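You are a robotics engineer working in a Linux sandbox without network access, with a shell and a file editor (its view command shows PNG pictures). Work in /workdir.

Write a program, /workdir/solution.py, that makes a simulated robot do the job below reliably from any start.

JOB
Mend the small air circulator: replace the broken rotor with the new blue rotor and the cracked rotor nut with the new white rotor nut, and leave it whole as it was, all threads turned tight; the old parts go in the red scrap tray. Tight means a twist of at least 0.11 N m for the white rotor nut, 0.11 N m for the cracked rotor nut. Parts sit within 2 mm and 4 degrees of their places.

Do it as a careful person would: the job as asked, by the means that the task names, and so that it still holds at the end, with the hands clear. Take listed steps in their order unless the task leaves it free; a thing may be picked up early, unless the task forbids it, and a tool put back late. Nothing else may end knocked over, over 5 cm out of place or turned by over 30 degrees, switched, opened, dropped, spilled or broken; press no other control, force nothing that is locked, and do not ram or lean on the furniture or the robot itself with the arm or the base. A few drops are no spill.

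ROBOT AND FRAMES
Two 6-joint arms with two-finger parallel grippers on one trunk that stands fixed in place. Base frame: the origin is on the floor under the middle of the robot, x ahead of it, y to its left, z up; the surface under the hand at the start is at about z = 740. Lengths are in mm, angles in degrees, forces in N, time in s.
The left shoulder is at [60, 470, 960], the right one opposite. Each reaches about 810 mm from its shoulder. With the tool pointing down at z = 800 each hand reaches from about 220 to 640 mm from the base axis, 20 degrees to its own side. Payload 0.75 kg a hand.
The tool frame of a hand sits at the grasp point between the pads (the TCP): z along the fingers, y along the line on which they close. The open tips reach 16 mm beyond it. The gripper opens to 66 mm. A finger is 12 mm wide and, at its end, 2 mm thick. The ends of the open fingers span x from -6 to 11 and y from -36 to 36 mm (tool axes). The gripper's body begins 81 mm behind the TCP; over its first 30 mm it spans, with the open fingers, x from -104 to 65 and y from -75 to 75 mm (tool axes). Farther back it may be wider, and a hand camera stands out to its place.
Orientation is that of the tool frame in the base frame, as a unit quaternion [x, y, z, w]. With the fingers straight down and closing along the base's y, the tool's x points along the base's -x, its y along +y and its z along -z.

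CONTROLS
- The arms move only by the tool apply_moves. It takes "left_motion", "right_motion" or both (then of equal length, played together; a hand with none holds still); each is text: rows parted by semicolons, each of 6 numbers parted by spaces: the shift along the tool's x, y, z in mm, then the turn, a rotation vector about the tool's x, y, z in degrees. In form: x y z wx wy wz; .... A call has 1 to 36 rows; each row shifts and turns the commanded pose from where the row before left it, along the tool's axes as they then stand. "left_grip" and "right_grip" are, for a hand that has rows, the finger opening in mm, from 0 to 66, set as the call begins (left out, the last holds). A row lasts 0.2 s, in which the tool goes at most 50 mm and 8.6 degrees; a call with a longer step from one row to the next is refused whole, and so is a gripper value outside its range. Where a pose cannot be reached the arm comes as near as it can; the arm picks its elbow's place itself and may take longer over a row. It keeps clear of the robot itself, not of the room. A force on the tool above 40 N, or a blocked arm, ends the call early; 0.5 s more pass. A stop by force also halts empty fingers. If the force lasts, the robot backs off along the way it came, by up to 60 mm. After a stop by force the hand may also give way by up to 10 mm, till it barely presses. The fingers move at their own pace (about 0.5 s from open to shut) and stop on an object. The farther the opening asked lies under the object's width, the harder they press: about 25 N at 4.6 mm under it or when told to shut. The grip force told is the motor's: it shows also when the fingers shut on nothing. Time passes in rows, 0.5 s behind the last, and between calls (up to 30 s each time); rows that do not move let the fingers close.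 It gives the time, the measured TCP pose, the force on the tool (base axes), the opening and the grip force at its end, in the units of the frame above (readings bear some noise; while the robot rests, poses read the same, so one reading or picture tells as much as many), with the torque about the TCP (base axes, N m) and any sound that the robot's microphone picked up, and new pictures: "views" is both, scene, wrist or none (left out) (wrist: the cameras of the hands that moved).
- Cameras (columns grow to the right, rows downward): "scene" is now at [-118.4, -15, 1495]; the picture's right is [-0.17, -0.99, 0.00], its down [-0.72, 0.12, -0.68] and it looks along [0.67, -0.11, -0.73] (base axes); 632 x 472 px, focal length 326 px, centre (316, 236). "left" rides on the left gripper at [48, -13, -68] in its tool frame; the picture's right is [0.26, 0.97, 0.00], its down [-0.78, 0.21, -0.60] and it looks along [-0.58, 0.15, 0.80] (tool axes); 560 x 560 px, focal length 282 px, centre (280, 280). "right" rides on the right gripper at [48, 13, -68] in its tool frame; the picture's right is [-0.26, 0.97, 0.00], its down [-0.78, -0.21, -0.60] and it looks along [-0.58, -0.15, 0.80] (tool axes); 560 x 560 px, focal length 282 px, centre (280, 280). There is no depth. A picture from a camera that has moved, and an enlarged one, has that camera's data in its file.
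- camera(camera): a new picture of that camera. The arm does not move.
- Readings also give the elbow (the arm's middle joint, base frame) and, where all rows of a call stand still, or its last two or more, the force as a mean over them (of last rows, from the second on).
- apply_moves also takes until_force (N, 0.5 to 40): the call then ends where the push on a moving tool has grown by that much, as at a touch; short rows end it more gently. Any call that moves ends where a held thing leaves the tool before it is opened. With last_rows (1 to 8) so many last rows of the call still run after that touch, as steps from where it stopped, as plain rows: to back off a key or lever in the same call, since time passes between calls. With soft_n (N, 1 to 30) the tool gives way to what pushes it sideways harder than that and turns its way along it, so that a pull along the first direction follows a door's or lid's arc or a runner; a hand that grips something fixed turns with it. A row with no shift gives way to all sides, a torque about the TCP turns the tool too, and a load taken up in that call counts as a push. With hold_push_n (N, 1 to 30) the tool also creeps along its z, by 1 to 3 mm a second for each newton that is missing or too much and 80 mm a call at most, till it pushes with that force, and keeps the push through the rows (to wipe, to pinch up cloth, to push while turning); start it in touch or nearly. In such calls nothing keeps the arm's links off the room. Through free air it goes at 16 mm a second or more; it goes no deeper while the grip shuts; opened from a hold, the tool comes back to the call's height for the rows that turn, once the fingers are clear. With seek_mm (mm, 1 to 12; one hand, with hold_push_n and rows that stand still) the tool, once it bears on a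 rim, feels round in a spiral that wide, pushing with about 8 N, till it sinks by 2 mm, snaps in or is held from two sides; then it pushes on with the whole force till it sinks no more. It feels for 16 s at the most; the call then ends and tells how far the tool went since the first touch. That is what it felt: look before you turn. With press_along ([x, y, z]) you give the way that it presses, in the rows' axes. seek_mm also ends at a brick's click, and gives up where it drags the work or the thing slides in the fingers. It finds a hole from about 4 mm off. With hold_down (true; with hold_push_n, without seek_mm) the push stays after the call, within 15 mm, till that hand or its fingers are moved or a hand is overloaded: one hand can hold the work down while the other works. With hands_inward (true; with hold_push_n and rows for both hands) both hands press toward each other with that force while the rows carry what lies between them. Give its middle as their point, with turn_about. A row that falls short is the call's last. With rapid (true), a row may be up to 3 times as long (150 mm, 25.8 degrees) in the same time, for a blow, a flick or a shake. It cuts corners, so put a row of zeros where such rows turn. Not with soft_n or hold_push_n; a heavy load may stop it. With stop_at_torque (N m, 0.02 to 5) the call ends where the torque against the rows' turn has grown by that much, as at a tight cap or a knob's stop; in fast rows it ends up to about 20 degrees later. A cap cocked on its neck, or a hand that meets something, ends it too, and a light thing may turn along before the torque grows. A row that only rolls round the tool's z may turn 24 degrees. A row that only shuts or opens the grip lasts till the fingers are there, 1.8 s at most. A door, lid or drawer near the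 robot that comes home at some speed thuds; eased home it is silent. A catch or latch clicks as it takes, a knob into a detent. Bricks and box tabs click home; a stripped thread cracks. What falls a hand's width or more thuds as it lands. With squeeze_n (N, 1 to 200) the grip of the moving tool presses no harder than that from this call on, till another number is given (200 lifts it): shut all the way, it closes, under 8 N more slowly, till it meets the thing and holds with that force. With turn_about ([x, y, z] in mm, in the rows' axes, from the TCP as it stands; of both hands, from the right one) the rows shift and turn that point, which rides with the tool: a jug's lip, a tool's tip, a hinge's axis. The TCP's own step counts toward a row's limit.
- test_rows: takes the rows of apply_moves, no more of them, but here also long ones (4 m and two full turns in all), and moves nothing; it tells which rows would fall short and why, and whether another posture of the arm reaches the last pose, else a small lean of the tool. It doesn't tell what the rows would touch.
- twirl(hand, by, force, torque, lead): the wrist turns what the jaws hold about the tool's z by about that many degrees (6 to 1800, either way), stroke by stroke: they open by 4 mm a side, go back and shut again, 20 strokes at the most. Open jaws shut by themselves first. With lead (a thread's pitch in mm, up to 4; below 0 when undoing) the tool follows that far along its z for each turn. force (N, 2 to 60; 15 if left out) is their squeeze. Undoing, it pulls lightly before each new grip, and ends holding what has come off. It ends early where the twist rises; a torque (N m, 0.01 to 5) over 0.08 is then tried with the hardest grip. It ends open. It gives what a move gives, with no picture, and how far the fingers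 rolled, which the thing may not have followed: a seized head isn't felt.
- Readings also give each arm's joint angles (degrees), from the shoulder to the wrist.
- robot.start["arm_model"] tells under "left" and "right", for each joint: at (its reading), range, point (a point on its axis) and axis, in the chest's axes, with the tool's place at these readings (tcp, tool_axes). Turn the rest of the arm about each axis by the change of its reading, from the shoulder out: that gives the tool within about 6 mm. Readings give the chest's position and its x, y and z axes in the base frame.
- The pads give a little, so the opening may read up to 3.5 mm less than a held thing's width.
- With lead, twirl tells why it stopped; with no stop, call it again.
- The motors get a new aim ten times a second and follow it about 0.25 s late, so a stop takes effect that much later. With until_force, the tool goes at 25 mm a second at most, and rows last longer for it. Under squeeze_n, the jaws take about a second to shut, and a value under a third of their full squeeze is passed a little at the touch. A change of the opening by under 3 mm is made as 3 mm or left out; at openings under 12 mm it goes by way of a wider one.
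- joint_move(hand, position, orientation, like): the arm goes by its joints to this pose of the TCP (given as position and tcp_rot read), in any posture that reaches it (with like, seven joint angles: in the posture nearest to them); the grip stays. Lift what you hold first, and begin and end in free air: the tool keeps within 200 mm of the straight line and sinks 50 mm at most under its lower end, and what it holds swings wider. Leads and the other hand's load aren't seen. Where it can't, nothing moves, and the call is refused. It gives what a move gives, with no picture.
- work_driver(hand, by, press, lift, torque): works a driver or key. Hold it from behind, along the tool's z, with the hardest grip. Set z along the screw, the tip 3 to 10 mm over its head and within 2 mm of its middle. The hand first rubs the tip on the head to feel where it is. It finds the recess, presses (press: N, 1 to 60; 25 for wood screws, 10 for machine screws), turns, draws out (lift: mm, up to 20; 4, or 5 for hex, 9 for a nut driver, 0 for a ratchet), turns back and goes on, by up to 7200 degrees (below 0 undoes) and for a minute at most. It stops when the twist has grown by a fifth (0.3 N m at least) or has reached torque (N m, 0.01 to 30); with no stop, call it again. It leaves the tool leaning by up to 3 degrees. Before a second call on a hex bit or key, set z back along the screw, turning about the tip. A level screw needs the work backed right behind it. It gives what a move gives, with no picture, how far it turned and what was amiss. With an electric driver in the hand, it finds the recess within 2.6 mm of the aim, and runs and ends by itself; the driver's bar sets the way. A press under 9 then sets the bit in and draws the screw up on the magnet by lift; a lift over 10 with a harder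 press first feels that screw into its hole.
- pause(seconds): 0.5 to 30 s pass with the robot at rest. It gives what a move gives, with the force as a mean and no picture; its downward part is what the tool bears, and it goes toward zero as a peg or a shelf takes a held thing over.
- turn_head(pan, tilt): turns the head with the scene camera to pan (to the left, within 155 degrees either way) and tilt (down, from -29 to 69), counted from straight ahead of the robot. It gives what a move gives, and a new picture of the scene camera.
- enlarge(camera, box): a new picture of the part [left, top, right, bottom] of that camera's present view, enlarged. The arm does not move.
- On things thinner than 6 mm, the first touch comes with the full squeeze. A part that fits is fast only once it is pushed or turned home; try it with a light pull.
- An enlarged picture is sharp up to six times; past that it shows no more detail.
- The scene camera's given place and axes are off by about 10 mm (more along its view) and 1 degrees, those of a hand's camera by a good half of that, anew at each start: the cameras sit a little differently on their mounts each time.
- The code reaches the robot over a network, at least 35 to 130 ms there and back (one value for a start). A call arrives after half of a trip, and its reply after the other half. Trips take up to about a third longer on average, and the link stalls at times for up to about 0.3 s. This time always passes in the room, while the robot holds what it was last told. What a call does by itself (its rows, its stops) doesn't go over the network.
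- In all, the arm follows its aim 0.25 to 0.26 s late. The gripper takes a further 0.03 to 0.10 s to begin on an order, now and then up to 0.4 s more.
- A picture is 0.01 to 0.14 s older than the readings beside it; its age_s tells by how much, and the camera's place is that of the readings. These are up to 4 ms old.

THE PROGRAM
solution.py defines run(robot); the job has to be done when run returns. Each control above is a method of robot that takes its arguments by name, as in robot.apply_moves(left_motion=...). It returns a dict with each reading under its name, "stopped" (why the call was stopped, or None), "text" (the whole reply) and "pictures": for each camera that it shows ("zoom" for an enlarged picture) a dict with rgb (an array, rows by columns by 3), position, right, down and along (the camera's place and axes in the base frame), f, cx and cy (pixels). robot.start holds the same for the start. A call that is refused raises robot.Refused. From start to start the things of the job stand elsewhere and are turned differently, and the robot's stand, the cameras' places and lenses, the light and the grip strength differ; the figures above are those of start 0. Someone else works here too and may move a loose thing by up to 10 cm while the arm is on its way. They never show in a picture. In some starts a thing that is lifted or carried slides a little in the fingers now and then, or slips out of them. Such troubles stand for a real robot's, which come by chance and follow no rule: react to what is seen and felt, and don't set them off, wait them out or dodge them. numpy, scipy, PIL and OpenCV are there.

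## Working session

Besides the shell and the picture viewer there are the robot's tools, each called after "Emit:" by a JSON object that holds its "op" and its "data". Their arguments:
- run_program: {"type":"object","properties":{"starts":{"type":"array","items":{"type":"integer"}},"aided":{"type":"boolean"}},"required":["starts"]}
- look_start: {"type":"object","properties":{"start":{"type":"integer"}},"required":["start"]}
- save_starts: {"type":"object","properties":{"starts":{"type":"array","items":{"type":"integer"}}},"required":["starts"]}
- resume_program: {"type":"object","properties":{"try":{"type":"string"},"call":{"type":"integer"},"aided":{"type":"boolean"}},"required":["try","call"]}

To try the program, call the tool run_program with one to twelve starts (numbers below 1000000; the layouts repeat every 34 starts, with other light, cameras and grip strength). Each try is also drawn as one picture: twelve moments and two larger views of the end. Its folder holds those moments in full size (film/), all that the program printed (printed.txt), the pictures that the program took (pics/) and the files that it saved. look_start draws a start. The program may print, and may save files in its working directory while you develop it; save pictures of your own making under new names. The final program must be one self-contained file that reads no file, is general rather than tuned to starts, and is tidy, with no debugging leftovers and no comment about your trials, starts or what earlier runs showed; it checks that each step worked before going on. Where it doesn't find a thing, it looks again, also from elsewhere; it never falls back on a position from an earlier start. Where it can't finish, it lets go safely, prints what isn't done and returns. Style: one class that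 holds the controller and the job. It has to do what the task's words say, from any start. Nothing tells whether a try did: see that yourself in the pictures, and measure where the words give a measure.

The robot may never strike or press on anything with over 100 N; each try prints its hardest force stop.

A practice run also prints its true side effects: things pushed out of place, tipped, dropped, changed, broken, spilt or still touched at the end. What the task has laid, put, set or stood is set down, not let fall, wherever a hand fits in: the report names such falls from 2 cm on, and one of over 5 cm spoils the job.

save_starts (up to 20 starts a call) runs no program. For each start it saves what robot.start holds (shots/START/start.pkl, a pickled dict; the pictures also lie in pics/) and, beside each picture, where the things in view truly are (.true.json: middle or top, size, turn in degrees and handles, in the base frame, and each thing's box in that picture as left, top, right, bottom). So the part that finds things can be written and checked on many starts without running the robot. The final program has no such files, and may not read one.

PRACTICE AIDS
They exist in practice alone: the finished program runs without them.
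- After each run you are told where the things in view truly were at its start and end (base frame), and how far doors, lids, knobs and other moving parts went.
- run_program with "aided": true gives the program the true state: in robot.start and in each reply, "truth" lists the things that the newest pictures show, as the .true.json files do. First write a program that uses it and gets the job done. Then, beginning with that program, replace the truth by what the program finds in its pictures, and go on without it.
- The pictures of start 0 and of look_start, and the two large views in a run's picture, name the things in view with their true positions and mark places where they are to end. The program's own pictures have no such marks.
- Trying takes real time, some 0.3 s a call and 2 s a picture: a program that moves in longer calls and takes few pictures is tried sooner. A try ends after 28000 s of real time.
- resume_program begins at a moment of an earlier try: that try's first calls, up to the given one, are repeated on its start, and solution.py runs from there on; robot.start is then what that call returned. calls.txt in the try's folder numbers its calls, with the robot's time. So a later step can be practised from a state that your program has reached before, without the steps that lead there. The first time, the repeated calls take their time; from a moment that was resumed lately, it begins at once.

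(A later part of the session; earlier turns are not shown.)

```bash
cd /workdir && wc -l src/* && cat src/head.py src/motion.py
```

```text
  234 src/head.py
  578 src/job.py
  302 src/motion.py
  294 src/parts.py
  320 src/vision.py
 1728 total
"""Mend the small air circulator: exchange its rotor and rotor nut, and close it again.

Places are given in the work frame: its origin is on the parts board under the fan's
shaft, its axes run along the board's edges. Each arm is calibrated against the fan
with its own camera, and every part is measured in the hand before it is fitted.
"""
from contextlib import suppress
from functools import partial
from types import SimpleNamespace

import cv2
import numpy as np
from numpy.linalg import inv, norm
from scipy.spatial.transform import Rotation

# The arms: the six joints in use, their friction and sag (degrees) and stiffness (N mm / degree).
JOINTS = [0, 1, 3, 4, 5, 6]
FRICTION = np.array([0.25, 0.55, 0.55, 0.1, 0.15, 0.25])
SAG = np.array([0, -0.92, -0.6, 0, 0, 0])
SAG_PER_REACH = np.array([0, -0.0027, -0.0005, 0, 0, 0])
STIFFNESS = np.array([750, 4600, 3950, 180, 650, 180])
# Calibration: the camera on the hand (6), the joint offsets (6) and the arm's mount (6).
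FIT_SPREAD = np.array([6, 6, 6, 0.7, 0.7, 0.7, 1, 1, 1, 3, 3, 3, 18, 18, 8, 1, 1, 1])
VIEW_NOISE = np.array([0.2, 0.2, 0.2, 0.06, 0.06, 0.06])
BOARD_HEIGHT = 749
HOVER = 35
UP = np.array([0.0, 0.0, 1.0])

# Colours, as weights on the white-balanced red, green and blue, and on the redness regardless of shade.
WHITE = np.array([1, 1, 1, 0]) / 3
DARK = -WHITE
ORANGE = np.array([1.0, 0, -1, 0])
BLUE = -ORANGE
TEAL = np.array([-1.0, 1, 0, 0])
YELLOW = np.array([0, 1.0, -1, 0])
RED = np.array([0, 0, 0, 1.0])
ANY = np.zeros(4)

# The hand, in the tool's frame: one finger's edges and hull (from its pad), and corners of the body.
FINGER_EDGES = np.array([[[8.35, 1.18, 15.88], [13.77, 11.19, -9.43]],
                         [[5.95, 0.35, 16.42], [-1.98, 0.12, 15.69]],
                         [[-1.5, 0.16, 15.85], [-15.85, 3.72, -27.81]]])
FINGER_HULL = np.array([[-3, -0.3, 17.5], [9.5, -0.3, 17.5], [10, 4, 17.5], [-24, 4, -50], [27, 6, -50],
                        [27, 55, -45], [-24, 55, -45]])
FINGER_CORNERS = np.array([[11, 3, 16], [-6, 3, 16], [14, 12, -10], [20, 25, -35], [-18, 25, -35]])
BODY_CORNERS = np.array([[x, y, -81] for x in (-30, -10, 10, 30) for y in (35, 55, 75)]
                        + [[x, y, -81] for x in (-65, -85, -106) for y in (8, 25)])
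CAMERA_CORNERS = np.array([[x, y, z] for x in (-11, 11) for y in (-11, 11) for z in (0, -18)])

# The work place. Bulk is given as upright cylinders: x, y, radius, top.
BOARD = np.array([[-183.8, -308.8], [143.8, 438.8]])
HOLDERS = np.array([[-130.0, -185, 0], [-130, -245, 0]])
TRAY, TRAY_FLOOR = (129, 80), 4
GUARD_REST = np.array([-20.0, -420, -9])
LUGS = np.array([[0.0, -92, 0], [0, 92, 0]])
FAN_BULK = np.array([[0, 0, 83, 101], [0, -92, 12, 108], [0, 92, 12, 108], [-90, 0, 12, 85], [90, 0, 12, 85]])

THREAD_PITCH, THREAD_LENGTH, TIGHT = 1.0, 6.1, 0.11
STROKE = 135
FINE_STEP = 0.8
# The hand's heading from the guard's, at which its camera sees both pins.
GUARD_HEADING = 4

# Outlooks for calibrating: the place looked at, heading from the arm's bearing, lean, distance.
RIGHT_OUTLOOKS = [(60 * UP, 0, 20, 200), (60 * UP, 70, 20, 150), (60 * UP, -70, 20, 150),
                  (136 * UP, -70, 5, 55), (136 * UP, 70, 5, 55), (136 * UP, 0, 30, 55),
                  (HOLDERS[1], 0, 5, 55), (HOLDERS[1], 70, 0, 55), (HOLDERS[1], -70, 0, 55)]
LEFT_OUTLOOKS = [(np.array([-60, 100, 60.0]), 0, 20, 200), (60 * UP, 0, 35, 200), (np.array([-60, 100, 60.0]), 40, 15, 150),
                 (136 * UP, 0, 45, 60)]

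# Turned parts, as (radius, height) over their foot, and the corners of one rotor blade.
PIN = [(1.56, 0), (2.82, 2.1), (2.82, 11), (7, 11), (7, 21.3), (8.5, 21.3), (8.5, 23), (5, 24.5)]
NUT = [(12.6, 0), (12.6, 12.9), (10, 16.3), (4, 17.8)]
BLADE = np.array([[u, v, 9.1 + 0.33 * v] for u, v in
                  [(24, -10.1), (46.3, -18.6), (60, -10.75), (62.5, 7.7), (51, 22.3), (24, 12.2)]])


def frame(position=(0, 0, 0), rotation=np.eye(3)):
    pose = np.eye(4)
    pose[:3, :3] = rotation
    pose[:3, 3] = position
    return pose


def spin(degrees):
    return cv2.Rodrigues(np.radians(np.asarray(degrees, float)))[0]


def nudge(step):
    """The pose for a shift in mm and a rotation vector in degrees."""
    return frame(step[:3], spin(step[3:6]))


def step_of(pose):
    return np.r_[pose[:3, 3], Rotation.from_matrix(pose[:3, :3]).as_rotvec(degrees=True)]


def carry(pose, points):
    return np.asarray(points, float) @ pose[:3, :3].T + pose[:3, 3]


def bearing(vector):
    return np.degrees(np.arctan2(vector[1], vector[0]))


def along(heading):
    return np.array([np.cos(np.radians(heading)), np.sin(np.radians(heading)), 0])


def aim(position, heading, lean=0):
    """A tool pose with the fingers down, leaning and looking toward the heading."""
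    return frame(position, spin([0, 0, heading]) @ spin([0, -lean, 0]) @ np.diag([-1.0, 1, -1]))


def shifted(pose, shift):
    return frame(shift) @ pose


def upright(place, turn=0):
    return frame(place, spin(turn * UP))


def turn_of(pose):
    return bearing(pose[:3, 0])


def wrapped(angle):
    return (angle + 180) % 360 - 180


def mirrored(points):
    return np.vstack([points, points * [1, -1, 1]])


def slopes(function, x):
    """The value of a function and its numerical Jacobian."""
    value = function(x)
    return value, np.array([(function(x + 1e-3 * unit) - value) / 1e-3 for unit in np.eye(len(x))]).T


def contrast(inner, outer, colours):
    """By how much the inner samples have more of these colours; for ANY, by how much they differ at all."""
    change = inner - outer
    return np.where(colours.any(-1), (change * colours).sum(-1), norm(change * (1.7 * WHITE + 1.5 * RED), axis=-1))


# An outline has one row for each edge point: place, tangent, outward direction, colour inside.
def ring(centre, radius, colour, count=32):
    angles = np.arange(count) * 2 * np.pi / count
    out = np.c_[np.cos(angles), np.sin(angles), np.zeros(count)]
    return np.c_[centre + radius * out, np.cross(UP, out), out, np.tile(colour, (count, 1))]


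def edge(start, end, out, colour, count):
    start, end = np.asarray(start, float), np.asarray(end, float)
    places = start + np.outer((np.arange(count) + 0.5) / count, end - start)
    return np.c_[places, np.tile(np.r_[(end - start) / norm(end - start), out, colour], (count, 1))]


def rectangle(centre, halves, colour, count):
    rows = []
    for k in range(4):
        out = along(90 * k)
        middle, side = centre + out * halves[k % 2], np.cross(UP, out) * halves[1 - k % 2] * 0.82
        rows.append(edge(middle - side, middle + side, out, colour, count))
    return np.vstack(rows)


def placed(pose, outline):
    rotation = pose[:3, :3].T
    return np.c_[carry(pose, outline[:, :3]), outline[:, 3:6] @ rotation, outline[:, 6:9] @ rotation, outline[:, 9:]]


def far_side(outline, eye):
    return outline[((outline[:, :3] - eye) * outline[:, 6:9]).sum(1) > 0]


def silhouette(profile, colour, eye):
    """The outline of an upright turned part as seen from the eye."""
    profile = np.array(profile, float)
    rows = [ring(UP * height, radius, colour, int(16 + 2 * radius)) for radius, height in profile]
    for (r0, z0), (r1, z1) in zip(profile, profile[1:]):
        cosine = (r0 + (r1 - r0) * (eye[2] - z0) / max(z1 - z0, 1e-3)) / max(norm(eye[:2]), 1e-3)
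        for side in (1, -1) if z1 - z0 > 2 and abs(cosine) < 0.98 else ():
            out = along(bearing(eye) + side * np.degrees(np.arccos(cosine)))
            rows.append(edge(out * r0 + UP * z0, out * r1 + UP * z1, out, colour, int(z1 - z0)))
    rows = np.vstack(rows)
    heights = np.union1d(profile[:, 1], np.arange(profile[0, 1], profile[-1, 1], 0.5))
    rays = rows[:, :3] - eye
    crossings = eye[:2] + rays[:, None, :2] * ((heights - eye[2]) / rays[:, 2:])[..., None]
    return rows[(norm(crossings, axis=2) > np.interp(heights, profile[:, 1], profile[:, 0]) - 0.03).all(1)]


def rotor_outline(colour, eye):
    """Five blades, less what the hub hides of them, and the bore."""
    blade = np.vstack([edge(a, b, np.cross(b - a, UP) / norm(b - a), colour, int(norm(b - a) / 3.5))
                       for a, b in zip(BLADE, BLADE[1:])])
    rows = np.vstack([placed(upright(0, 72 * k), blade) for k in range(5)])
    rays = rows[:, :3] - eye
    rows = rows[norm(eye[:2] + rays[:, :2] * (28 - eye[2]) / rays[:, 2:], axis=1) > 19]
    return np.vstack([rows, ring(28 * UP, 3.05, DARK - 0.5 * colour, 24)])


def rim_outline(height, bore, reach=101):
    """The outer edge of the fan's or the guard's rim, with the ends and holes of both lugs."""
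    rim = ring(height * UP, 82, WHITE, 120)
    rows = [rim[np.abs(rim[:, 0]) > 14]]
    for lug in LUGS:
        end = lug * reach / 92 + height * UP
        rows += [ring(lug + height * UP, bore, DARK, 20), edge(end - [7, 0, 0], end + [7, 0, 0], lug / 92, WHITE, 5)]
    return np.vstack(rows)


def tray_outline(eye):
    return rectangle(14 * UP, TRAY, RED, 20)


class Setback(Exception):
    """A step of the job did not work."""


class Mender:
    """The controller of both arms, and the job."""

    def __init__(self, robot):
        self.robot = robot
        self.now = robot.start
        self.origin = np.array([0.0, 0.0, BOARD_HEIGHT])
        self.arms = [self.make_arm("left", 1), self.make_arm("right", -1)]
        self.left, self.right = self.arms
        self.greys, self.head_error, self.twists = {}, np.eye(4), []
        self.stop = ""
        self.make_parts()

    # ------------------------------------------------------------------ kinematics

    def make_arm(self, name, side):
        model = self.now["arm_model"][name]
        axes, points = np.array(model["axis"])[JOINTS], np.array(model["point"])[JOINTS]
        shoulder = np.r_[points[0, :2], points[1, 2]]
        tool_axes = Rotation.from_matrix(np.transpose(model["tool_axes"])).as_matrix()
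        lens = Rotation.from_euler("ZYX", [90 - side * 14.87, 0, -36.62], degrees=True).as_matrix()
        arm = SimpleNamespace(
            name=name, side=side, at=np.array(model["at"])[JOINTS], limits=np.array(model["range"])[JOINTS],
            axes=axes / norm(axes, axis=1)[:, None], points=points - shoulder,
            shoulder=shoulder + np.round(self.now["chest position"]),
            tool=frame(model["tcp"] - shoulder, tool_axes), lens=frame([47.7, -side * 13.5, -68.4], lens),
            fit=np.zeros(18), doubt=np.diag(FIT_SPREAD ** 2), views=[], sag=SAG.copy(), friction=FRICTION.copy(),
            wound=0, held=None, in_step=False)
        self.read_arm(arm)
        arm.command = self.aim_for(arm, arm.q)
        return arm

    @staticmethod
    def forward(arm, q, jacobian=False):
        """The tool's pose from the shoulder; on request also its change for each degree of a joint."""
        pose, axes, points = np.eye(4), [], []
        for axis, point, turn in zip(arm.axes, arm.points, q - arm.at):
            axes.append(pose[:3, :3] @ axis)
            points.append(carry(pose, point))
            rotation = spin(axis * turn)
            pose = pose @ frame(point - rotation @ point, rotation)
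        pose = pose @ arm.tool
        if jacobian:
            return pose, np.vstack([np.radians(np.cross(axes, pose[:3, 3] - points)).T, np.transpose(axes)])
        return pose

    def inverse(self, arm, goal, q):
        for _ in range(40):
            pose, jacobian = self.forward(arm, q, True)
            error = np.r_[goal[:3, 3] - pose[:3, 3], step_of(goal @ inv(pose))[3:]]
            change = np.linalg.solve(jacobian, error)
            largest = np.abs(change).max()
            q = q + change * min(1, 15 / (largest + 1e-9))
            q[2] = max(q[2], 12)
            if largest < 0.01:
                return q
        return None

    def read_arm(self, arm):
        """Take the joints from the last reply; the tool's position refines their rounded readings."""
        angles = np.array(self.now[arm.name + "_joint angles"])[JOINTS]
        pose, jacobian = self.forward(arm, angles, True)
        miss = self.now[arm.name + "_position"] - arm.shoulder - pose[:3, 3]
        arm.q = angles + jacobian[:3].T @ np.linalg.solve(jacobian[:3] @ jacobian[:3].T + 3 * np.eye(3), miss)
        arm.gap = self.now[arm.name + "_finger_gap"]

    def mount(self, arm, fit=None):
        return frame(arm.shoulder - self.origin) @ nudge((arm.fit if fit is None else fit)[12:])

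    def tool(self, arm, q=None, fit=None):
        """Where the tool truly is, in the work frame."""
        q, fit = arm.q if q is None else q, arm.fit if fit is None else fit
        return self.mount(arm, fit) @ self.forward(arm, q + fit[6:12])

    @staticmethod
    def lens(arm, fit):
        return shifted(arm.lens, fit[:3]) @ frame(rotation=spin(fit[3:6]))

    def other(self, arm):
        return self.left if arm is self.right else self.right

    def azimuth(self, arm, place):
        return bearing(place - self.mount(arm)[:3, 3])

    def joints_for(self, arm, pose, spare=0):
        """The joint angles that put the tool at this pose, or None where the arm can't reach so far beyond it."""
        goal = inv(self.mount(arm)) @ pose
        wrist = carry(goal, [0, 0, -200])
        if not 190 + spare < norm(wrist) < 596 - spare:
            return None
        q = np.array([bearing(wrist) * arm.axes[0, 2], 15, 80, 0, 70, 0])
        q[5] = bearing(self.forward(arm, q)[:3, :3].T @ goal[:3, 0]) * np.sign(arm.axes[5] @ arm.tool[:3, 2])
        q = self.inverse(arm, goal, q)
        if q is None:
            return None
        q = q - arm.fit[6:12]
        return q if (q > arm.limits[:, 0] + 4).all() and (q < arm.limits[:, 1] - 4).all() else None

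    # ------------------------------------------------------------------ moving

    def call(self, control, **arguments):
        try:
            reply = getattr(self.robot, control)(**arguments)
        except self.robot.Refused as refusal:
            raise Setback("the robot refused a call (%s)" % refusal)
        if "left_position" in reply:
            self.now = reply
            for arm in self.arms:
                self.read_arm(arm)
        for sound in (reply.get("heard") or "").split(", "):
            if sound in ("pop", "snap"):
                self.hear_catch(sound == "snap")
        return reply

    def hear_catch(self, latched):
        """A pin's catch was heard: that of the pin at the right hand, else it is unknown which."""
        near = [pin for pin in self.pins if norm((self.seat_of(pin) - self.tool(self.right)[:3, 3])[:2]) < 30]
        for pin in near or [pin for pin in self.pins if pin.latched != latched]:
            pin.latched = latched if near else None

    def aim_for(self, arm, q):
        """The command under which the soft joints would rest at these angles, friction aside."""
        return q + arm.sag + SAG_PER_REACH * (norm(self.forward(arm, q)[:2, 3]) - 450)

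    def at_ease(self, arm):
        """The command that neither presses nor moves a joint; the present one where that is near enough."""
        present, neutral = arm.command - arm.wound, self.aim_for(arm, arm.q)
        return np.where(np.abs(present - neutral) < [0.08, 0.15, 0.25, 0.4, 0.15, 0.4], present, neutral)

    def play(self, arm, commands, grip=None, **options):
        """Command these joint angles, one a row. Tells whether all rows ran."""
        if grip is not None:
            options[arm.name + "_grip"] = float(grip)
        for first in range(0, len(commands), 36):
            batch = commands[first:first + 36]
            poses = [self.forward(arm, q) for q in [arm.command, *batch]]
            rows = [" ".join("%.3f" % v for v in step_of(inv(a) @ b)) for a, b in zip(poses, poses[1:])]
            stopped = self.call("apply_moves", **{arm.name + "_motion": ";".join(rows)}, **options)["stopped"]
            arm.command, self.stop = batch[-1], stopped or ""
            if stopped:
                arm.command, arm.wound, arm.in_step = arm.q, 0, False
            if arm.held and (arm.gap < arm.held.width - 4 or "left the tool" in self.stop):
                self.lose(arm)
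            if stopped:
                return False
        return True

    def regain_command(self, arm):
        """Rows only add up, and a stop loses their count; in free air, command an absolute pose again."""
        if not arm.in_step or not arm.held:
            pose = shifted(self.forward(arm, arm.command), arm.shoulder)
            with suppress(Setback):
                self.call("joint_move", hand=arm.name, position=pose[:3, 3].tolist(),
                          orientation=Rotation.from_matrix(pose[:3, :3]).as_quat().tolist(),
                          like=list(self.now[arm.name + "_joint angles"]))
                arm.in_step = True

    def move(self, arm, pose, pace=22, free=True, **options):
        """Go straight to the pose, leading each joint by its sag and friction. Pace is in mm a row."""
        goal = self.joints_for(arm, pose)
        if goal is None:
            raise Setback("the %s arm can't reach a place it needs" % arm.name)
        start, end = self.forward(arm, arm.q)[:3, 3], self.forward(arm, goal)[:3, 3]
        length, turn = norm(end - start), np.abs(goal - arm.q).max()
        count = int(max(2, np.sqrt(length * 12 / pace), length / pace, turn / 4) + 0.99)
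        path = [arm.q]
        for share in (1 - np.cos(np.pi * np.arange(1, count + 1) / count)) / 2:
            blend = arm.q + share * (goal - arm.q)
            q = self.inverse(arm, frame(start + share * (end - start), self.forward(arm, blend)[:3, :3]), blend)
            path.append(blend if q is None else q)
        return self.follow(arm, path, free, **options)

    def follow(self, arm, path, free=False, wound=0, **options):
        """Run through these joint angles. In free air, learn the arm's sag from where it ends."""
        lead = np.clip(arm.command - arm.wound - self.aim_for(arm, arm.q), -arm.friction, arm.friction)
        commands, arm.wound = [], wound
        for before, q in zip(path, path[1:]):
            lead = np.clip(lead + 8 * (q - before), -arm.friction, arm.friction)
            commands.append(self.aim_for(arm, q) + lead + wound)
        if not self.play(arm, self.spaced(arm, commands, 3 if options.get("rapid") else 1), **options):
            return False
        if free and arm.in_step:
            sure = np.abs(lead) >= arm.friction
            arm.sag = arm.sag + 0.6 * sure * np.clip(path[-1] - arm.q, -0.8, 0.8) * [0, 1, 1, 0, 0, 0]
        return True

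    def spaced(self, arm, commands, haste=1):
        """Put in further rows wherever a step would be too long for one, and two in which the arm comes to rest."""
        rows, last = [], arm.command
        for q in commands:
            step = step_of(inv(self.forward(arm, last)) @ self.forward(arm, q))
            rows.extend(np.linspace(last, q, int(max(norm(step[:3]) / 42, norm(step[3:]) / 7.5) / haste) + 2)[1:])
            last = q
        return rows + [last, last]

    def travel(self, arm, pose, **options):
        """Rise to a safe height, cross over, and come down to the pose."""
        here = self.tool(arm)
        height = (140 if self.guard.state == "fitted" else 118) + 22 + (arm.held.grip + 16 if arm.held else 16)
        if norm((pose - here)[:2, 3]) < 25 and abs(wrapped(turn_of(pose) - turn_of(here))) < 20:
            height = min(height, max(here[2, 3], pose[2, 3]))
        if here[2, 3] < height - 8:
            self.move(arm, self.raised(arm, here, height), free=False)
        self.regain_command(arm)
        stops = [self.raised(arm, pose, height), pose] if pose[2, 3] < height - 8 else [pose]
        if not all(self.move(arm, stop, **options) for stop in stops):
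            raise Setback("the %s arm was stopped on its way" % arm.name)

    def rise(self, arm, distance, **options):
        here = self.tool(arm)
        self.move(arm, self.raised(arm, here, here[2, 3] + distance), free=False, **options)

    def raised(self, arm, pose, height):
        """The pose brought to this height, leaning outward as far as the reach needs."""
        place = np.r_[pose[:2, 3], height]
        hinge = along(self.azimuth(arm, place) - 90)
        for lean in range(0, 41, 2):
            high = frame(place, spin(hinge * lean) @ pose[:3, :3])
            if self.joints_for(arm, high, 4) is not None:
                break
        return high

    def levers(self, arm, point):
        """How far a point on the tool goes for a degree of each joint."""
        pose, jacobian = self.forward(arm, arm.q + arm.fit[6:12], True)
        swing = np.radians(np.cross(jacobian[3:].T, pose[:3, :3] @ point)).T
        return self.mount(arm)[:3, :3] @ (jacobian[:3] + swing)

    def winding(self, arm, point, push):
        """How far each joint's command must lead for the point to push down with this force."""
        return -push * np.degrees(self.levers(arm, point)[2]) / STIFFNESS

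    def creep(self, arm, point, goal, push=0, sticky=1):
        """One fine step of a point on the tool, by waist, shoulder and wrist alone.

        The other joints stay stuck in their friction, so they add no error. Gives the change asked of each joint.
        """
        change = np.zeros(6)
        used = [0, 1, 4]
        change[used] = np.linalg.solve(self.levers(arm, point)[:, used], goal - carry(self.tool(arm), point))
        change *= np.abs(change) > [0.025, 0.06, 1, 1, 0.08, 1]
        led = self.aim_for(arm, arm.q + change) + np.sign(change) * arm.friction * sticky
        command = np.where(change, led, self.at_ease(arm))
        if np.any(arm.wound):
            command[3] = (arm.command - arm.wound)[3]
        arm.wound = self.winding(arm, point, push)
        self.play(arm, self.spaced(arm, [command + arm.wound]))
        return change

    def settle(self, arm, point, goal, slack, tries):
        """Bring a point on the tool to the goal in free air, learning what it takes to move each joint. Gives the miss."""
        for attempt in range(tries + 1):
            miss = carry(self.tool(arm), point) - goal
            left = miss * UP * (abs(miss[2]) < 1.4)
            if norm(miss - left) < slack or attempt == tries:
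                return miss
            before = arm.q
            asked = self.creep(arm, point, goal + left)
            way, drift = np.sign(asked), (arm.q - before)[2]
            short = way * (before + asked - arm.q)
            short = np.clip(np.where(short > 0.8 * np.abs(asked), np.maximum(short, 0.1), short), -0.5, 0.5)
            arm.sag = arm.sag + 0.35 * short * way
            arm.sag[2] -= (drift + 0.3 * FRICTION[2] * np.sign(drift)) * (abs(drift) > 0.08)
            arm.friction = np.clip(arm.friction + 0.35 * short * [1, 0, 0, 0, 1, 0], FRICTION / 2, FRICTION + 0.3)

    def lower(self, arm, point, goal, force):
        """Step a point on the tool down to the goal, unless it bears with this force first. Gives the height reached.

        The shoulder makes the steps, and the wrist keeps to a line; they shake it so that its friction doesn't count.
        """
        push, idle, place = 0, 1.5, carry(self.tool(arm), point)
        for _ in range(24):
            step = min(place[2] - goal[2], 2)
            if step < 0.6 or push > force + 4:
                break
            self.creep(arm, point, np.r_[goal[:2], place[2] - step], push, [1, 1, 1, 1, 0, 1])
            before, place = place, carry(self.tool(arm), point)
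            short, borne = step - (before - place)[2], self.now[arm.name + "_wrist_force"][2]
            if short < 0.3 * step:
                idle = min(idle, borne)
            elif short > 0.6 * step and borne > idle + force:
                break
            push += 0.7 * short * max(1, force / 6 * (short > 0))
        return place[2]

    def glide(self, arm, point, miss, skew):
        """Carry a downward move on by one fine step, steering against a point's miss and the hand's skew.

        The joints go on the way they came, so that their friction stays taken up.
        """
        command = self.inverse(arm, shifted(self.forward(arm, arm.command), -FINE_STEP * UP), arm.command)
        waist, wrist = np.linalg.solve(self.levers(arm, point)[:2, [0, 4]], -miss[:2])
        command[4] += 0.35 * wrist
        change, neutral = np.array([waist, 0, 0, 0, 0, skew]), self.aim_for(arm, arm.q)
        lead = np.sign(change) * np.maximum(np.sign(change) * (command - neutral), 0.3 * FRICTION) + 0.6 * change
        self.play(arm, self.spaced(arm, [np.where(np.abs(change) > [0.035, 1, 1, 1, 1, 0.12], neutral + lead, command)]))

    def rock(self, arm, angle):
        """Roll the hand to and fro while it bears on."""
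        shares = np.sin(np.linspace(0, 2 * np.pi, 13))
        self.play(arm, [arm.command + np.eye(6)[5] * angle * share for share in shares[1:]])

    def set_grip(self, arm, opening, **options):
        self.play(arm, [arm.command], grip=opening, **options)

    def relax(self, arm):
        """Stop pressing: command the pose that the arm has."""
        command, arm.wound = self.at_ease(arm), 0
        self.play(arm, self.spaced(arm, [command]))

    def park(self, arm):
        pose = aim(arm.shoulder - self.origin + [260, 0, 30], 0)
        if norm((self.tool(arm) - pose)[:3, 3]) > 40:
            self.travel(arm, pose)
```

```bash
cd /workdir && cat src/job.py
```

```text
    # ------------------------------------------------------------------ handling

    def approach(self, arm, part, heading, lean, roll=0):
        """Look at the part from just above, and bring the open fingers round it."""
        fitted = part.state == "fitted"
        for _ in range(3):
            place = part.pose[:3, 3]
            pose = self.grip_pose(part, place, heading, lean, roll)
            self.travel(arm, self.raised(arm, pose, pose[2, 3] + HOVER), grip=part.width + 14)
            if fitted:
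                self.confirm(arm, self.host_of(part))
            if not (part is self.guard and fitted or self.sight(arm, part, 5 if fitted else 30)):
                if part not in self.pins and (part.shaken or not fitted):
                    part.state = "missing"
                    part.refuted.append(place[:2])
                part.shaken = True
                raise Setback("the %s isn't where it was seen" % part.name)
            if norm(part.pose[:3, 3] - place) < 10:
                break
        part.refuted.clear()
        pose = self.grip_pose(part, part.pose[:3, 3], heading, lean, roll)
        if part.level < 50 and self.clearance(arm, part, pose) < 2:
            raise Setback("there is no room for the hand at the %s" % part.name)
        if not self.move(arm, pose) or norm(self.settle(arm, self.pinch(part), carry(pose, self.pinch(part)), 1, 4)) > 4:
            raise Setback("the fingers met something on the way to the %s" % part.name)
        self.relax(arm)

    def shut_on(self, arm, part):
        self.set_grip(arm, 0)
        if abs(arm.gap - part.width) > 2.8:
            self.set_grip(arm, part.width + 14)
            raise Setback("the fingers didn't close on the %s" % part.name)

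    def take_over(self, arm, part):
        """Note that the part now rides with the hand, midway between the pads."""
        part.in_hand = inv(self.tool(arm)) @ part.pose
        part.in_hand[1, 3] -= carry(part.in_hand, (part.grip + 5) * UP)[1]
        arm.held, part.state, part.shaken = part, "held", False

    def pick(self, arm, part, plan):
        lift = part.entry + 15 if part.state == "fitted" else 15
        self.approach(arm, part, plan.headings[0], plan.lean)
        self.shut_on(arm, part)
        self.take_over(arm, part)
        if part is self.guard and part.level > 50 and self.holds_fast(arm, 6):
            self.release(arm, "fitted", part.level)
            for pin in self.pins:
                pin.latched = None
            raise Setback("the guard is still held by a pin")
        self.rise(arm, lift)

    def release(self, arm, state, level):
        part, arm.held = arm.held, None
        pose = self.tool(arm) @ part.in_hand
        part.pose, part.level, part.state = upright(np.r_[pose[:2, 3], level], turn_of(pose)), level, state
        self.set_grip(arm, part.width + 14)
        self.follow_fan()
        self.rise(arm, part.height - part.grip + 10)

    def set_down(self, arm, target, heading):
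        part = arm.held
        self.travel(arm, shifted(self.carry_pose(part, target, heading), 30 * UP))
        self.measure_hold(arm)
        self.move(arm, shifted(self.carry_pose(part, target, heading), -0.5 * UP), pace=10, free=False)
        self.release(arm, "loose", target[2, 3])

    def land(self, arm, heading, offset=0):
        """Bring the held part over its seat and step it down till it is blocked. Yields its place from the seat's mouth."""
        part = arm.held

        def over(height):
            return self.carry_pose(part, shifted(self.fan.pose @ frame(part.seat), offset + (part.entry + height) * UP), heading)

        self.travel(arm, over(24))
        if not self.measure_hold(arm):
            raise Setback("the %s isn't seen in the fingers" % part.name)
        if part is not self.guard:
            self.confirm(arm, self.rim, 8)
        self.move(arm, over(12))
        foot, mouth = part.in_hand[:3, 3], self.seat_of(part) + part.entry * UP
        place, lag = carry(self.tool(arm), foot) - mouth, 0
        while lag < (4 if self.now[arm.name + "_wrist_force"][2] > 3.5 else 11) and not self.stop:
            yield place
            skew = turn_of(inv(self.fan.pose) @ self.tool(arm) @ part.in_hand) * (heading is None)
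            self.glide(arm, foot, (place - offset) * (place[2] > 0), skew * (place[2] > 0))
            before, place = place, carry(self.tool(arm), foot) - mouth
            lag = max(0, lag + FINE_STEP - (before - place)[2])

    def insert(self, arm, heading):
        """Put the held part on the shaft. Where it is blocked, come down anew on the likeliest untried spot."""
        part = arm.held
        spots = np.array([[x, y, 0] for x in range(-12, 13) for y in range(-12, 13)]) / 3
        odds = np.exp(-norm(spots, axis=1) ** 2 / 3.5)
        for _ in range(7):
            for place in self.land(arm, heading, spots[(np.exp(-norm(spots[:, None] - spots, axis=2) ** 4) @ odds).argmax()]):
                if place[2] < -part.bite - 2.5:
                    break
            if place[2] < -part.bite or part is self.new_nut and place[2] < 1 and self.holds_fast(arm):
                return
            odds *= 1 - 0.85 * np.exp(-norm((spots - place)[:, :2], axis=1) ** 4)
        raise Setback("the %s doesn't go into its place" % part.name)

    def pin_depths(self):
        """How deep in their holes the pins that hang in the held guard should be."""
        guard = inv(self.fan.pose) @ self.tool(self.right) @ self.guard.in_hand
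        return self.guard.seat[2] + self.guard.entry - carry(guard, LUGS)[:, 2]

    def pin_patches(self):
        """How the pins in the held guard look from the hand: the log of their brightness, on a dark ground."""
        view = self.look(self.right)
        view.pose, view.hidden = inv(self.tool(self.right) @ self.guard.in_hand) @ view.pose, 0 * view.hidden
        patches = [self.level_view(view, lug + 17 * UP, 24, 0.5) for lug in LUGS]
        return np.array([np.where(shown & (colours @ RED > 0.3), 4 + np.log(colours[..., 0] + 0.05), 0)
                         for colours, shown, _ in patches])

    def pins_enter(self):
        """Step the guard down till both pins are well into their holes. Tells whether they still hang as they did."""
        hanging, checked = None, 1.3
        for _ in self.land(self.right, None):
            depths = self.pin_depths()
            if hanging is None:
                hanging = self.pin_patches()
            elif depths.max() > checked + 0.5:
                patches, checked = self.pin_patches(), depths.max()
                if ((np.abs(patches - hanging) > 0.25).sum((1, 2)) > (patches + hanging > 0).sum((1, 2)) / 3 + 10).any():
                    break
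                if depths.min() > 2.8:
                    return True
        return False

    def land_guard(self):
        """Lower the guard onto the fan. A pin left beside its hole would topple, so draw back from any such landing."""
        arm, guard = self.right, self.guard
        for _ in range(8):
            if self.pins_enter():
                foot = guard.in_hand[:3, 3]
                goal = np.r_[carry(self.tool(arm), foot)[:2], self.seat_of(guard)[2] - 2]
                self.lower(arm, foot, goal, 3)
                if self.pin_depths().min() < guard.entry - 1.5:
                    self.rock(arm, 1.5)
                    self.lower(arm, foot, goal, 4)
                if self.pin_depths().min() > guard.bite:
                    return
        raise Setback("the guard doesn't go into its place")

    def holds_fast(self, arm, force=4):
        """Pull lightly on the held part. Tells whether it stayed; otherwise the hand is a little higher now."""
        foot = arm.held.in_hand[:3, 3]
        low = carry(self.tool(arm), foot)
        for pull in range(0, force + 1, 2):
            self.creep(arm, foot, low + 5 * UP, -pull)
            if carry(self.tool(arm), foot)[2] > low[2] + 2.8:
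                return False
        self.relax(arm)
        return True

    def need(self, arm, part, places, leans=range(0, 51, 5)):
        plan = self.plan(arm, part, places, leans)
        if plan is None:
            raise Setback("the %s hand finds no way to hold the %s" % (arm.name, part.name))
        self.park(self.other(arm))
        return plan

    def carry_to(self, arm, part, place):
        """Pick the part up unless it is in the hand. Gives the heading for holding it at the place."""
        if arm.held is not part:
            if part.state == "missing":
                self.search(part)
            plan = self.need(arm, part, [part.pose[:3, 3], place])
            part.lean = plan.lean
            self.pick(arm, part, plan)
        return self.need(arm, part, [place], [part.lean]).headings[0]

    def bring_within_reach(self, arm, part, place, leans):
        """Have a part stand where this arm can pick it up for the place, moving it with either arm if need be."""
        if part.state == "missing":
            self.search(part)
        if arm.held is part and not self.plan(arm, part, [place], [part.lean]):
            carrier = arm
        elif arm.held is part or part.state != "held" and self.plan(arm, part, [part.pose[:3, 3], place], leans):
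            return
        else:
            plans = [(plan.lean, k) for k, other in enumerate(self.arms)
                     if (plan := self.plan(other, part, [part.pose[:3, 3]]))]
            carrier = next((other for other in self.arms if other.held is part), None)
            if carrier is None and not plans:
                raise Setback("neither hand can get at the %s" % part.name)
            carrier = carrier or self.arms[min(plans)[1]]
        self.set_aside(carrier, part, self.arms)

    def set_aside(self, arm, part, arms):
        spot = self.free_spot(part, arms)
        self.set_down(arm, frame(spot), self.carry_to(arm, part, spot))

    # ------------------------------------------------------------------ turning

    def stand_over(self, part, roll):
        """Bring the open right hand round a part on the fan's axis, as upright as the reach allows."""
        heading = self.azimuth(self.right, part.pose[:3, 3])
        part.lean = self.least_lean(part, heading)
        self.park(self.left)
        self.approach(self.right, part, heading, part.lean, roll)

    def twist(self, part, roll, push=0, pace=21):
        """Roll the right hand to this angle from its arm's bearing, while it pushes down on the part."""
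        arm = self.right
        path = np.linspace(arm.q, np.r_[arm.q[:5], -roll], int(abs(roll + arm.q[5]) / pace) + 2)
        self.follow(arm, [arm.q] * (2 if push else 0) + list(path), wound=self.winding(arm, self.pinch(part), push),
                    rapid=True)
        if self.stop and "left the tool" not in self.stop:
            raise Setback("the hand was stopped at the %s" % part.name)

    def let_go(self, part):
        self.relax(self.right)
        self.set_grip(self.right, part.width + 14)

    def wrench(self, part, turn, push):
        """Turn a part on the fan's axis while pushing down on it. Gives how far the fan turned along."""
        before = turn_of(self.fan.pose)
        self.stand_over(part, -turn / 2)
        self.shut_on(self.right, part)
        self.twist(part, turn / 2, push, pace=4)
        self.let_go(part)
        self.fan.pose = self.fan.pose @ upright(0, turn / 2)
        self.survey()
        return wrapped(turn_of(self.fan.pose) - before)

    def turn_fan_back(self):
        """Turn the closed fan by the guard's hub to how it stood; should the hub slip, bear some of its weight."""
        for pull in (1, 2, 3, 4):
            turn = turn_of(self.fan.pose)
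            if abs(turn) > 12:
                self.wrench(self.guard, -turn, -pull)
        if abs(turn_of(self.fan.pose)) > 25:
            raise Setback("the fan doesn't turn back on its board")

    def swing_back(self, nut, roll):
        """Let go of the nut, turn the open hand back and centre it for the next stroke."""
        arm, point = self.right, self.pinch(nut)
        self.let_go(nut)
        self.twist(nut, roll)
        self.sight(arm, self.rim, 6)
        self.settle(arm, point, carry(self.grip_pose(nut, nut.pose[:3, 3], 0, nut.lean), point), 0.8, 4)
        self.relax(arm)

    def follow_thread(self, nut, turn):
        nut.proud = np.clip(nut.proud + turn / 360 * THREAD_PITCH, 0, THREAD_LENGTH)
        self.follow_fan()

    def unscrew(self):
        arm, nut = self.right, self.old_nut
        if nut.state != "fitted":
            return
        self.survey()
        for push in (10, 16, 22) if nut.proud == 0 else ():
            turned = self.wrench(nut, 28, push)
            if turned < 8:
                break
            self.wrench(nut, -turned, 0)
        self.stand_over(nut, -STROKE)
        turns = nut.proud / THREAD_PITCH
        while turns < 2 * THREAD_LENGTH / THREAD_PITCH:
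            self.shut_on(arm, nut)
            self.twist(nut, STROKE, 8)
            self.follow_thread(nut, 2 * STROKE)
            turns += STROKE / 180
            if turns > THREAD_LENGTH / THREAD_PITCH + 0.7 and self.comes_off(nut):
                return
            self.swing_back(nut, -STROKE)
        raise Setback("the cracked nut doesn't come off")

    def comes_off(self, nut):
        """Lift the gripped nut a little, and keep it if the fan stays behind."""
        arm, low = self.right, self.tool(self.right)
        self.take_over(arm, nut)
        self.rise(arm, 10)
        if self.tool(arm)[2, 3] > low[2, 3] + 5 and self.sight(arm, self.rim, 4):
            nut.lean, nut.in_hand = 0, frame(nut.in_hand[:3, 3], aim(0, 0)[:3, :3])
            self.rise(arm, 12)
            return True
        self.move(arm, low, free=False)
        arm.held, nut.state = None, "fitted"
        return False

    def screw_on(self):
        """Run the white nut down till its twist shows it tight, and find it tight again under a new grip."""
        arm, nut = self.right, self.new_nut
        self.survey()
        self.stand_over(nut, STROKE)
        tight = False
        for _ in range(14):
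            self.shut_on(arm, nut)
            if nut.proud - STROKE / 180 * THREAD_PITCH > 0.5:
                self.turn_down(nut, STROKE, -STROKE, 21)
            else:
                was_tight = tight
                end, tight = self.feel_down(nut, 3 if tight else 10)
                if was_tight and tight and STROKE - end < 40:
                    self.let_go(nut)
                    return
            self.swing_back(nut, STROKE)
        raise Setback("the white nut doesn't get tight")

    def turn_down(self, nut, start, end, pace):
        """Turn the nut on with the fan pressed down. Gives its twist beyond the wrist's usual friction."""
        self.twist(nut, end, 10, pace)
        self.follow_thread(nut, end - start)
        self.twists.append(self.now["right_ft_torque"][2])
        return self.twists[-1] - np.median(self.twists)

    def feel_down(self, nut, step):
        """Make a stroke in short steps till the twist is high, or stays raised as the fan slips.

        Gives the last roll, and whether that happened.
        """
        roll, raised = STROKE, 0
        while roll - step >= -STROKE:
            twist = self.turn_down(nut, roll, roll - step, 8)
            roll, raised = roll - step, raised + step if twist > TIGHT else 0
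            if twist > 1.8 * TIGHT or raised > 22:
                return roll, True
            step = 3.5 if twist > 0.6 * TIGHT else min(2 * step, 10)
        return roll, False

    # ------------------------------------------------------------------ the steps

    def prepare(self):
        for arm in self.arms:
            self.park(arm)
        if not self.right.views:
            self.find_fan()
            self.calibrate(self.right, RIGHT_OUTLOOKS)
            self.park(self.right)
        if not self.left.views:
            self.calibrate(self.left, LEFT_OUTLOOKS)
        for thing in (self.new_nut, self.new_rotor, self.tray):
            self.search(thing)

    def loosen_pin(self, pin):
        """Draw a pin out of its catch, and leave it standing in the guard's lug to ride along."""
        for _ in range(3 if pin.latched is not False else 0):
            self.pry_pin(pin)
            if not pin.latched:
                pin.latched = False
                return
        if pin.latched:
            raise Setback("the guard pin doesn't come loose")

    def pry_pin(self, pin):
        """Grip the pin with the fingertips on the lug and lean the hand back, so that they lever it out.

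        That force stays within the fan, which a pull would tip.
        """
        arm, point, place, heading = self.right, self.pinch(pin), self.seat_of(pin), turn_of(self.fan.pose)
        if self.least_lean(pin, heading) > 3:
            heading += np.copysign(45, self.azimuth(arm, place) - heading)
        self.park(self.left)
        self.approach(arm, pin, heading, self.least_lean(pin, heading))
        self.set_grip(arm, pin.width + 4)
        self.lower(arm, point, np.r_[pin.pose[:2, 3], pin.level + 13], 4)
        self.shut_on(arm, pin)
        start, pivot, leaned = self.tool(arm), carry(self.tool(arm), point), 0
        for loose in (not pin.latched for _ in range(6)):
            self.lean_over(start, pivot, heading, leaned + np.array([1.3, 2.7, 4]), self.winding(arm, point, 5))
            leaned += 4
            if loose and (leaned > 12 or pin.latched is False):
                break
        low = carry(self.tool(arm), point)
        for pull in (0, 2):
            if not pin.latched and carry(self.tool(arm), point)[2] < low[2] + 0.8:
                self.creep(arm, point, low + 2 * UP, -pull)
        self.lower(arm, point, low + 2.5 * UP, 2)
        self.relax(arm)
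        self.set_grip(arm, pin.width + 10)
        if norm(carry(self.tool(arm), point)[:2] - low[:2]) > 2.5:
            self.settle(arm, point, low + 1.5 * UP, 1.5, 3)
        self.rise(arm, 20)

    def lean_over(self, start, pivot, heading, angles, wound):
        """Lean the right hand from its starting pose through these angles, about a pivot."""
        arm = self.right
        path = [self.joints_for(arm, frame(pivot, spin(along(heading - 90) * angle)) @ shifted(start, -pivot))
                for angle in angles]
        self.follow(arm, [arm.q] + [q for q in path if q is not None], wound=wound)

    def lay_guard_aside(self):
        for pin in self.pins if self.guard.state == "fitted" else ():
            self.loosen_pin(pin)
        self.carry_to(self.right, self.guard, GUARD_REST)
        self.set_down(self.right, frame(GUARD_REST), None)

    def scrap(self, part, offset):
        """Lay an old part in the tray with the left hand, and see that it is there."""
        arm = self.left
        if part is self.old_nut:
            self.unscrew()
        if part.state == "missing":
            self.search(part)
        if part.level != TRAY_FLOOR or part.state == "held":
            self.bring_within_reach(arm, part, carry(self.tray.pose, offset), range(0, 36, 5))
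            heading = self.carry_to(arm, part, carry(self.tray.pose, offset))
            self.travel(arm, self.raised(arm, self.carry_pose(part, self.tray.pose @ frame(offset), heading), 150))
            self.find_tray()
            self.set_down(arm, self.tray.pose @ frame(offset), heading)
        self.check_tray([part])

    def find_tray(self):
        view = self.overview()
        if not self.locate(view, self.tray, 110):
            self.search(self.tray)
            raise Setback("the scrap tray isn't where it was seen")
        return view

    def check_tray(self, parts):
        self.park(self.left)
        view = self.find_tray()
        for part in parts:
            score, places = self.tint_map(view, part, self.tray.pose[:3, 3], 140)
            best = np.unravel_index(score.argmax(), score.shape)
            part.state = "scrapped" if score[best] > 0.15 and self.beside_tray(places[best]) < -8 else "missing"
            if part.state == "missing":
                raise Setback("the %s isn't seen in the tray" % part.name)

    def fit_rotor(self):
        arm, rotor = self.right, self.new_rotor
        self.bring_within_reach(arm, rotor, self.seat_of(rotor), range(0, 21, 5))
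        heading = self.carry_to(arm, rotor, self.seat_of(rotor))
        self.insert(arm, heading)
        self.move(arm, self.carry_pose(rotor, frame(self.seat_of(rotor)), heading), pace=6, free=False)
        self.release(arm, "fitted", rotor.seat[2])
        self.check_seat(rotor)

    def check_seat(self, *parts):
        """Look from above the fan whether these parts sit right down in their places."""
        self.survey()
        for part in parts:
            part.shaken = not self.sight(self.right, part, 4) or norm(part.pose[:3, 3] - self.seat_of(part)) > 3
            if part.shaken:
                raise Setback("the %s isn't seen sitting in its place" % part.name)

    def fit_nut(self):
        if self.new_nut.state != "fitted":
            self.start_nut()
        self.screw_on()
        self.check_seat(self.new_nut)

    def start_nut(self):
        arm, nut = self.right, self.new_nut
        self.bring_within_reach(arm, nut, self.seat_of(nut), range(0, 21, 5))
        heading = self.carry_to(arm, nut, self.seat_of(nut))
        self.insert(arm, heading)
        foot = nut.in_hand[:3, 3]
        axis = frame(carry(self.tool(arm), foot))
        self.move(arm, axis @ upright(0, -30) @ inv(axis) @ self.tool(arm), free=False, wound=self.winding(arm, foot, 3))
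        if not self.holds_fast(arm):
            raise Setback("the white nut doesn't take the thread")
        nut.proud = THREAD_LENGTH
        self.release(arm, "fitted", nut.seat[2])

    def fit_guard(self):
        """The guard in the hand hides the fan, so the fan is measured first."""
        arm, guard = self.right, self.guard
        if arm.held is guard:
            self.set_down(arm, frame(GUARD_REST), None)
        self.survey()
        self.carry_to(arm, guard, self.seat_of(guard))
        self.land_guard()
        self.relax(arm)
        self.release(arm, "fitted", guard.seat[2])
        self.check_seat(guard, *self.pins)

    def fasten_guard(self):
        for _ in range(2):
            for pin in self.pins[::-1]:
                if not pin.latched:
                    self.press_pin(pin)
            self.turn_fan_back()

    def press_pin(self, pin):
        """Press the pin with the shut fingertips till its catch is heard, or it bears more than any catch would."""
        arm, top, tip = self.right, self.seat_of(pin) + 24.5 * UP, np.array([3.0, 0, 16])
        plan = self.need(arm, pin, [self.seat_of(pin)])
        pose = aim(top, plan.headings[0], plan.lean) @ frame(-tip)
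        self.travel(arm, self.raised(arm, pose, pose[2, 3] + 14), grip=pin.width + 14)
        self.confirm(arm, self.fan)
        if not self.sight(arm, pin, 4):
            raise Setback("the guard pin isn't seen standing in its lug")
        self.set_grip(arm, 0)
        self.settle(arm, tip, pin.pose[:3, 3] + 30 * UP, 1, 5)
        for force in (8, 16, 26):
            if not pin.latched:
                height = self.lower(arm, tip, np.r_[pin.pose[:2, 3], top[2] - 4], force)
                pin.latched = pin.latched or force > 20 and self.now["right_wrist_force"][2] > 15 and height < top[2] + 2
        self.relax(arm)
        self.rise(arm, 20)
        if not pin.latched:
            raise Setback("the guard pin doesn't snap home")

    def check_all(self):
        """Look once more at the closed fan and the tray, and bring the hands clear."""
        for part, offset in self.scrap_places():
            if part.state != "scrapped":
                self.scrap(part, offset)
        self.check_seat(self.guard)
        self.park(self.right)
        self.check_tray([self.old_nut, self.old_rotor])

    def scrap_places(self):
        return [(self.old_nut, [-75, 0, TRAY_FLOOR]), (self.old_rotor, [30, 0, TRAY_FLOOR])]

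    def steps(self):
        return [("finding the fan and the parts", self.prepare),
                ("taking off the guard", self.lay_guard_aside),
                *[("putting the %s in the tray" % part.name, partial(self.scrap, part, offset))
                  for part, offset in self.scrap_places()],
                ("fitting the blue rotor", self.fit_rotor),
                ("screwing the white nut on tight", self.fit_nut),
                ("fitting the guard", self.fit_guard),
                ("pressing the guard pins home", self.fasten_guard),
                ("checking the work", self.check_all)]

    # ------------------------------------------------------------------ the job

    def withdraw(self):
        """Stop pressing and bring both hands clear of the work."""
        for arm in self.arms:
            if self.tool(arm)[2, 3] < 150:
                self.relax(arm)
                if not arm.held and arm.gap > 5:
                    self.set_grip(arm, min(arm.gap + 5, 66))
                self.rise(arm, 40)
        for arm in self.arms:
            self.park(arm)

    def recover(self):
        """After a setback, draw back and see whether the fan still stands where it did."""
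        self.withdraw()
        if self.right.views:
            before = self.fan.pose
            if self.locate(self.overview(), self.rim, 110) and norm((self.fan.pose - before)[:2, 3]) < 8:
                self.fan.pose = before
                self.follow_fan()
            if not self.right.held:
                self.survey()

    def attempt(self, name, step):
        for tries in range(6):
            try:
                if tries:
                    self.recover()
                step()
                return True
            except (Setback, ValueError, cv2.error) as setback:
                print("While %s: %s." % (name, setback))
        return False

    def give_up(self):
        """Set down whatever is in the hands, and bring them clear."""
        with suppress(Setback):
            self.withdraw()
        for arm in self.arms:
            with suppress(Setback):
                if arm.held is self.guard:
                    self.set_down(arm, frame(GUARD_REST), None)
                elif arm.held:
                    self.set_aside(arm, arm.held, [arm])
            with suppress(Setback):
                self.park(arm)

    def run(self):
        steps = self.steps()
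        for k, (name, step) in enumerate(steps):
            if not self.attempt(name, step):
                self.give_up()
                print("Not done: %s." % "; ".join(name for name, _ in steps[k:]))
                return
        print("The air circulator is mended.")
```

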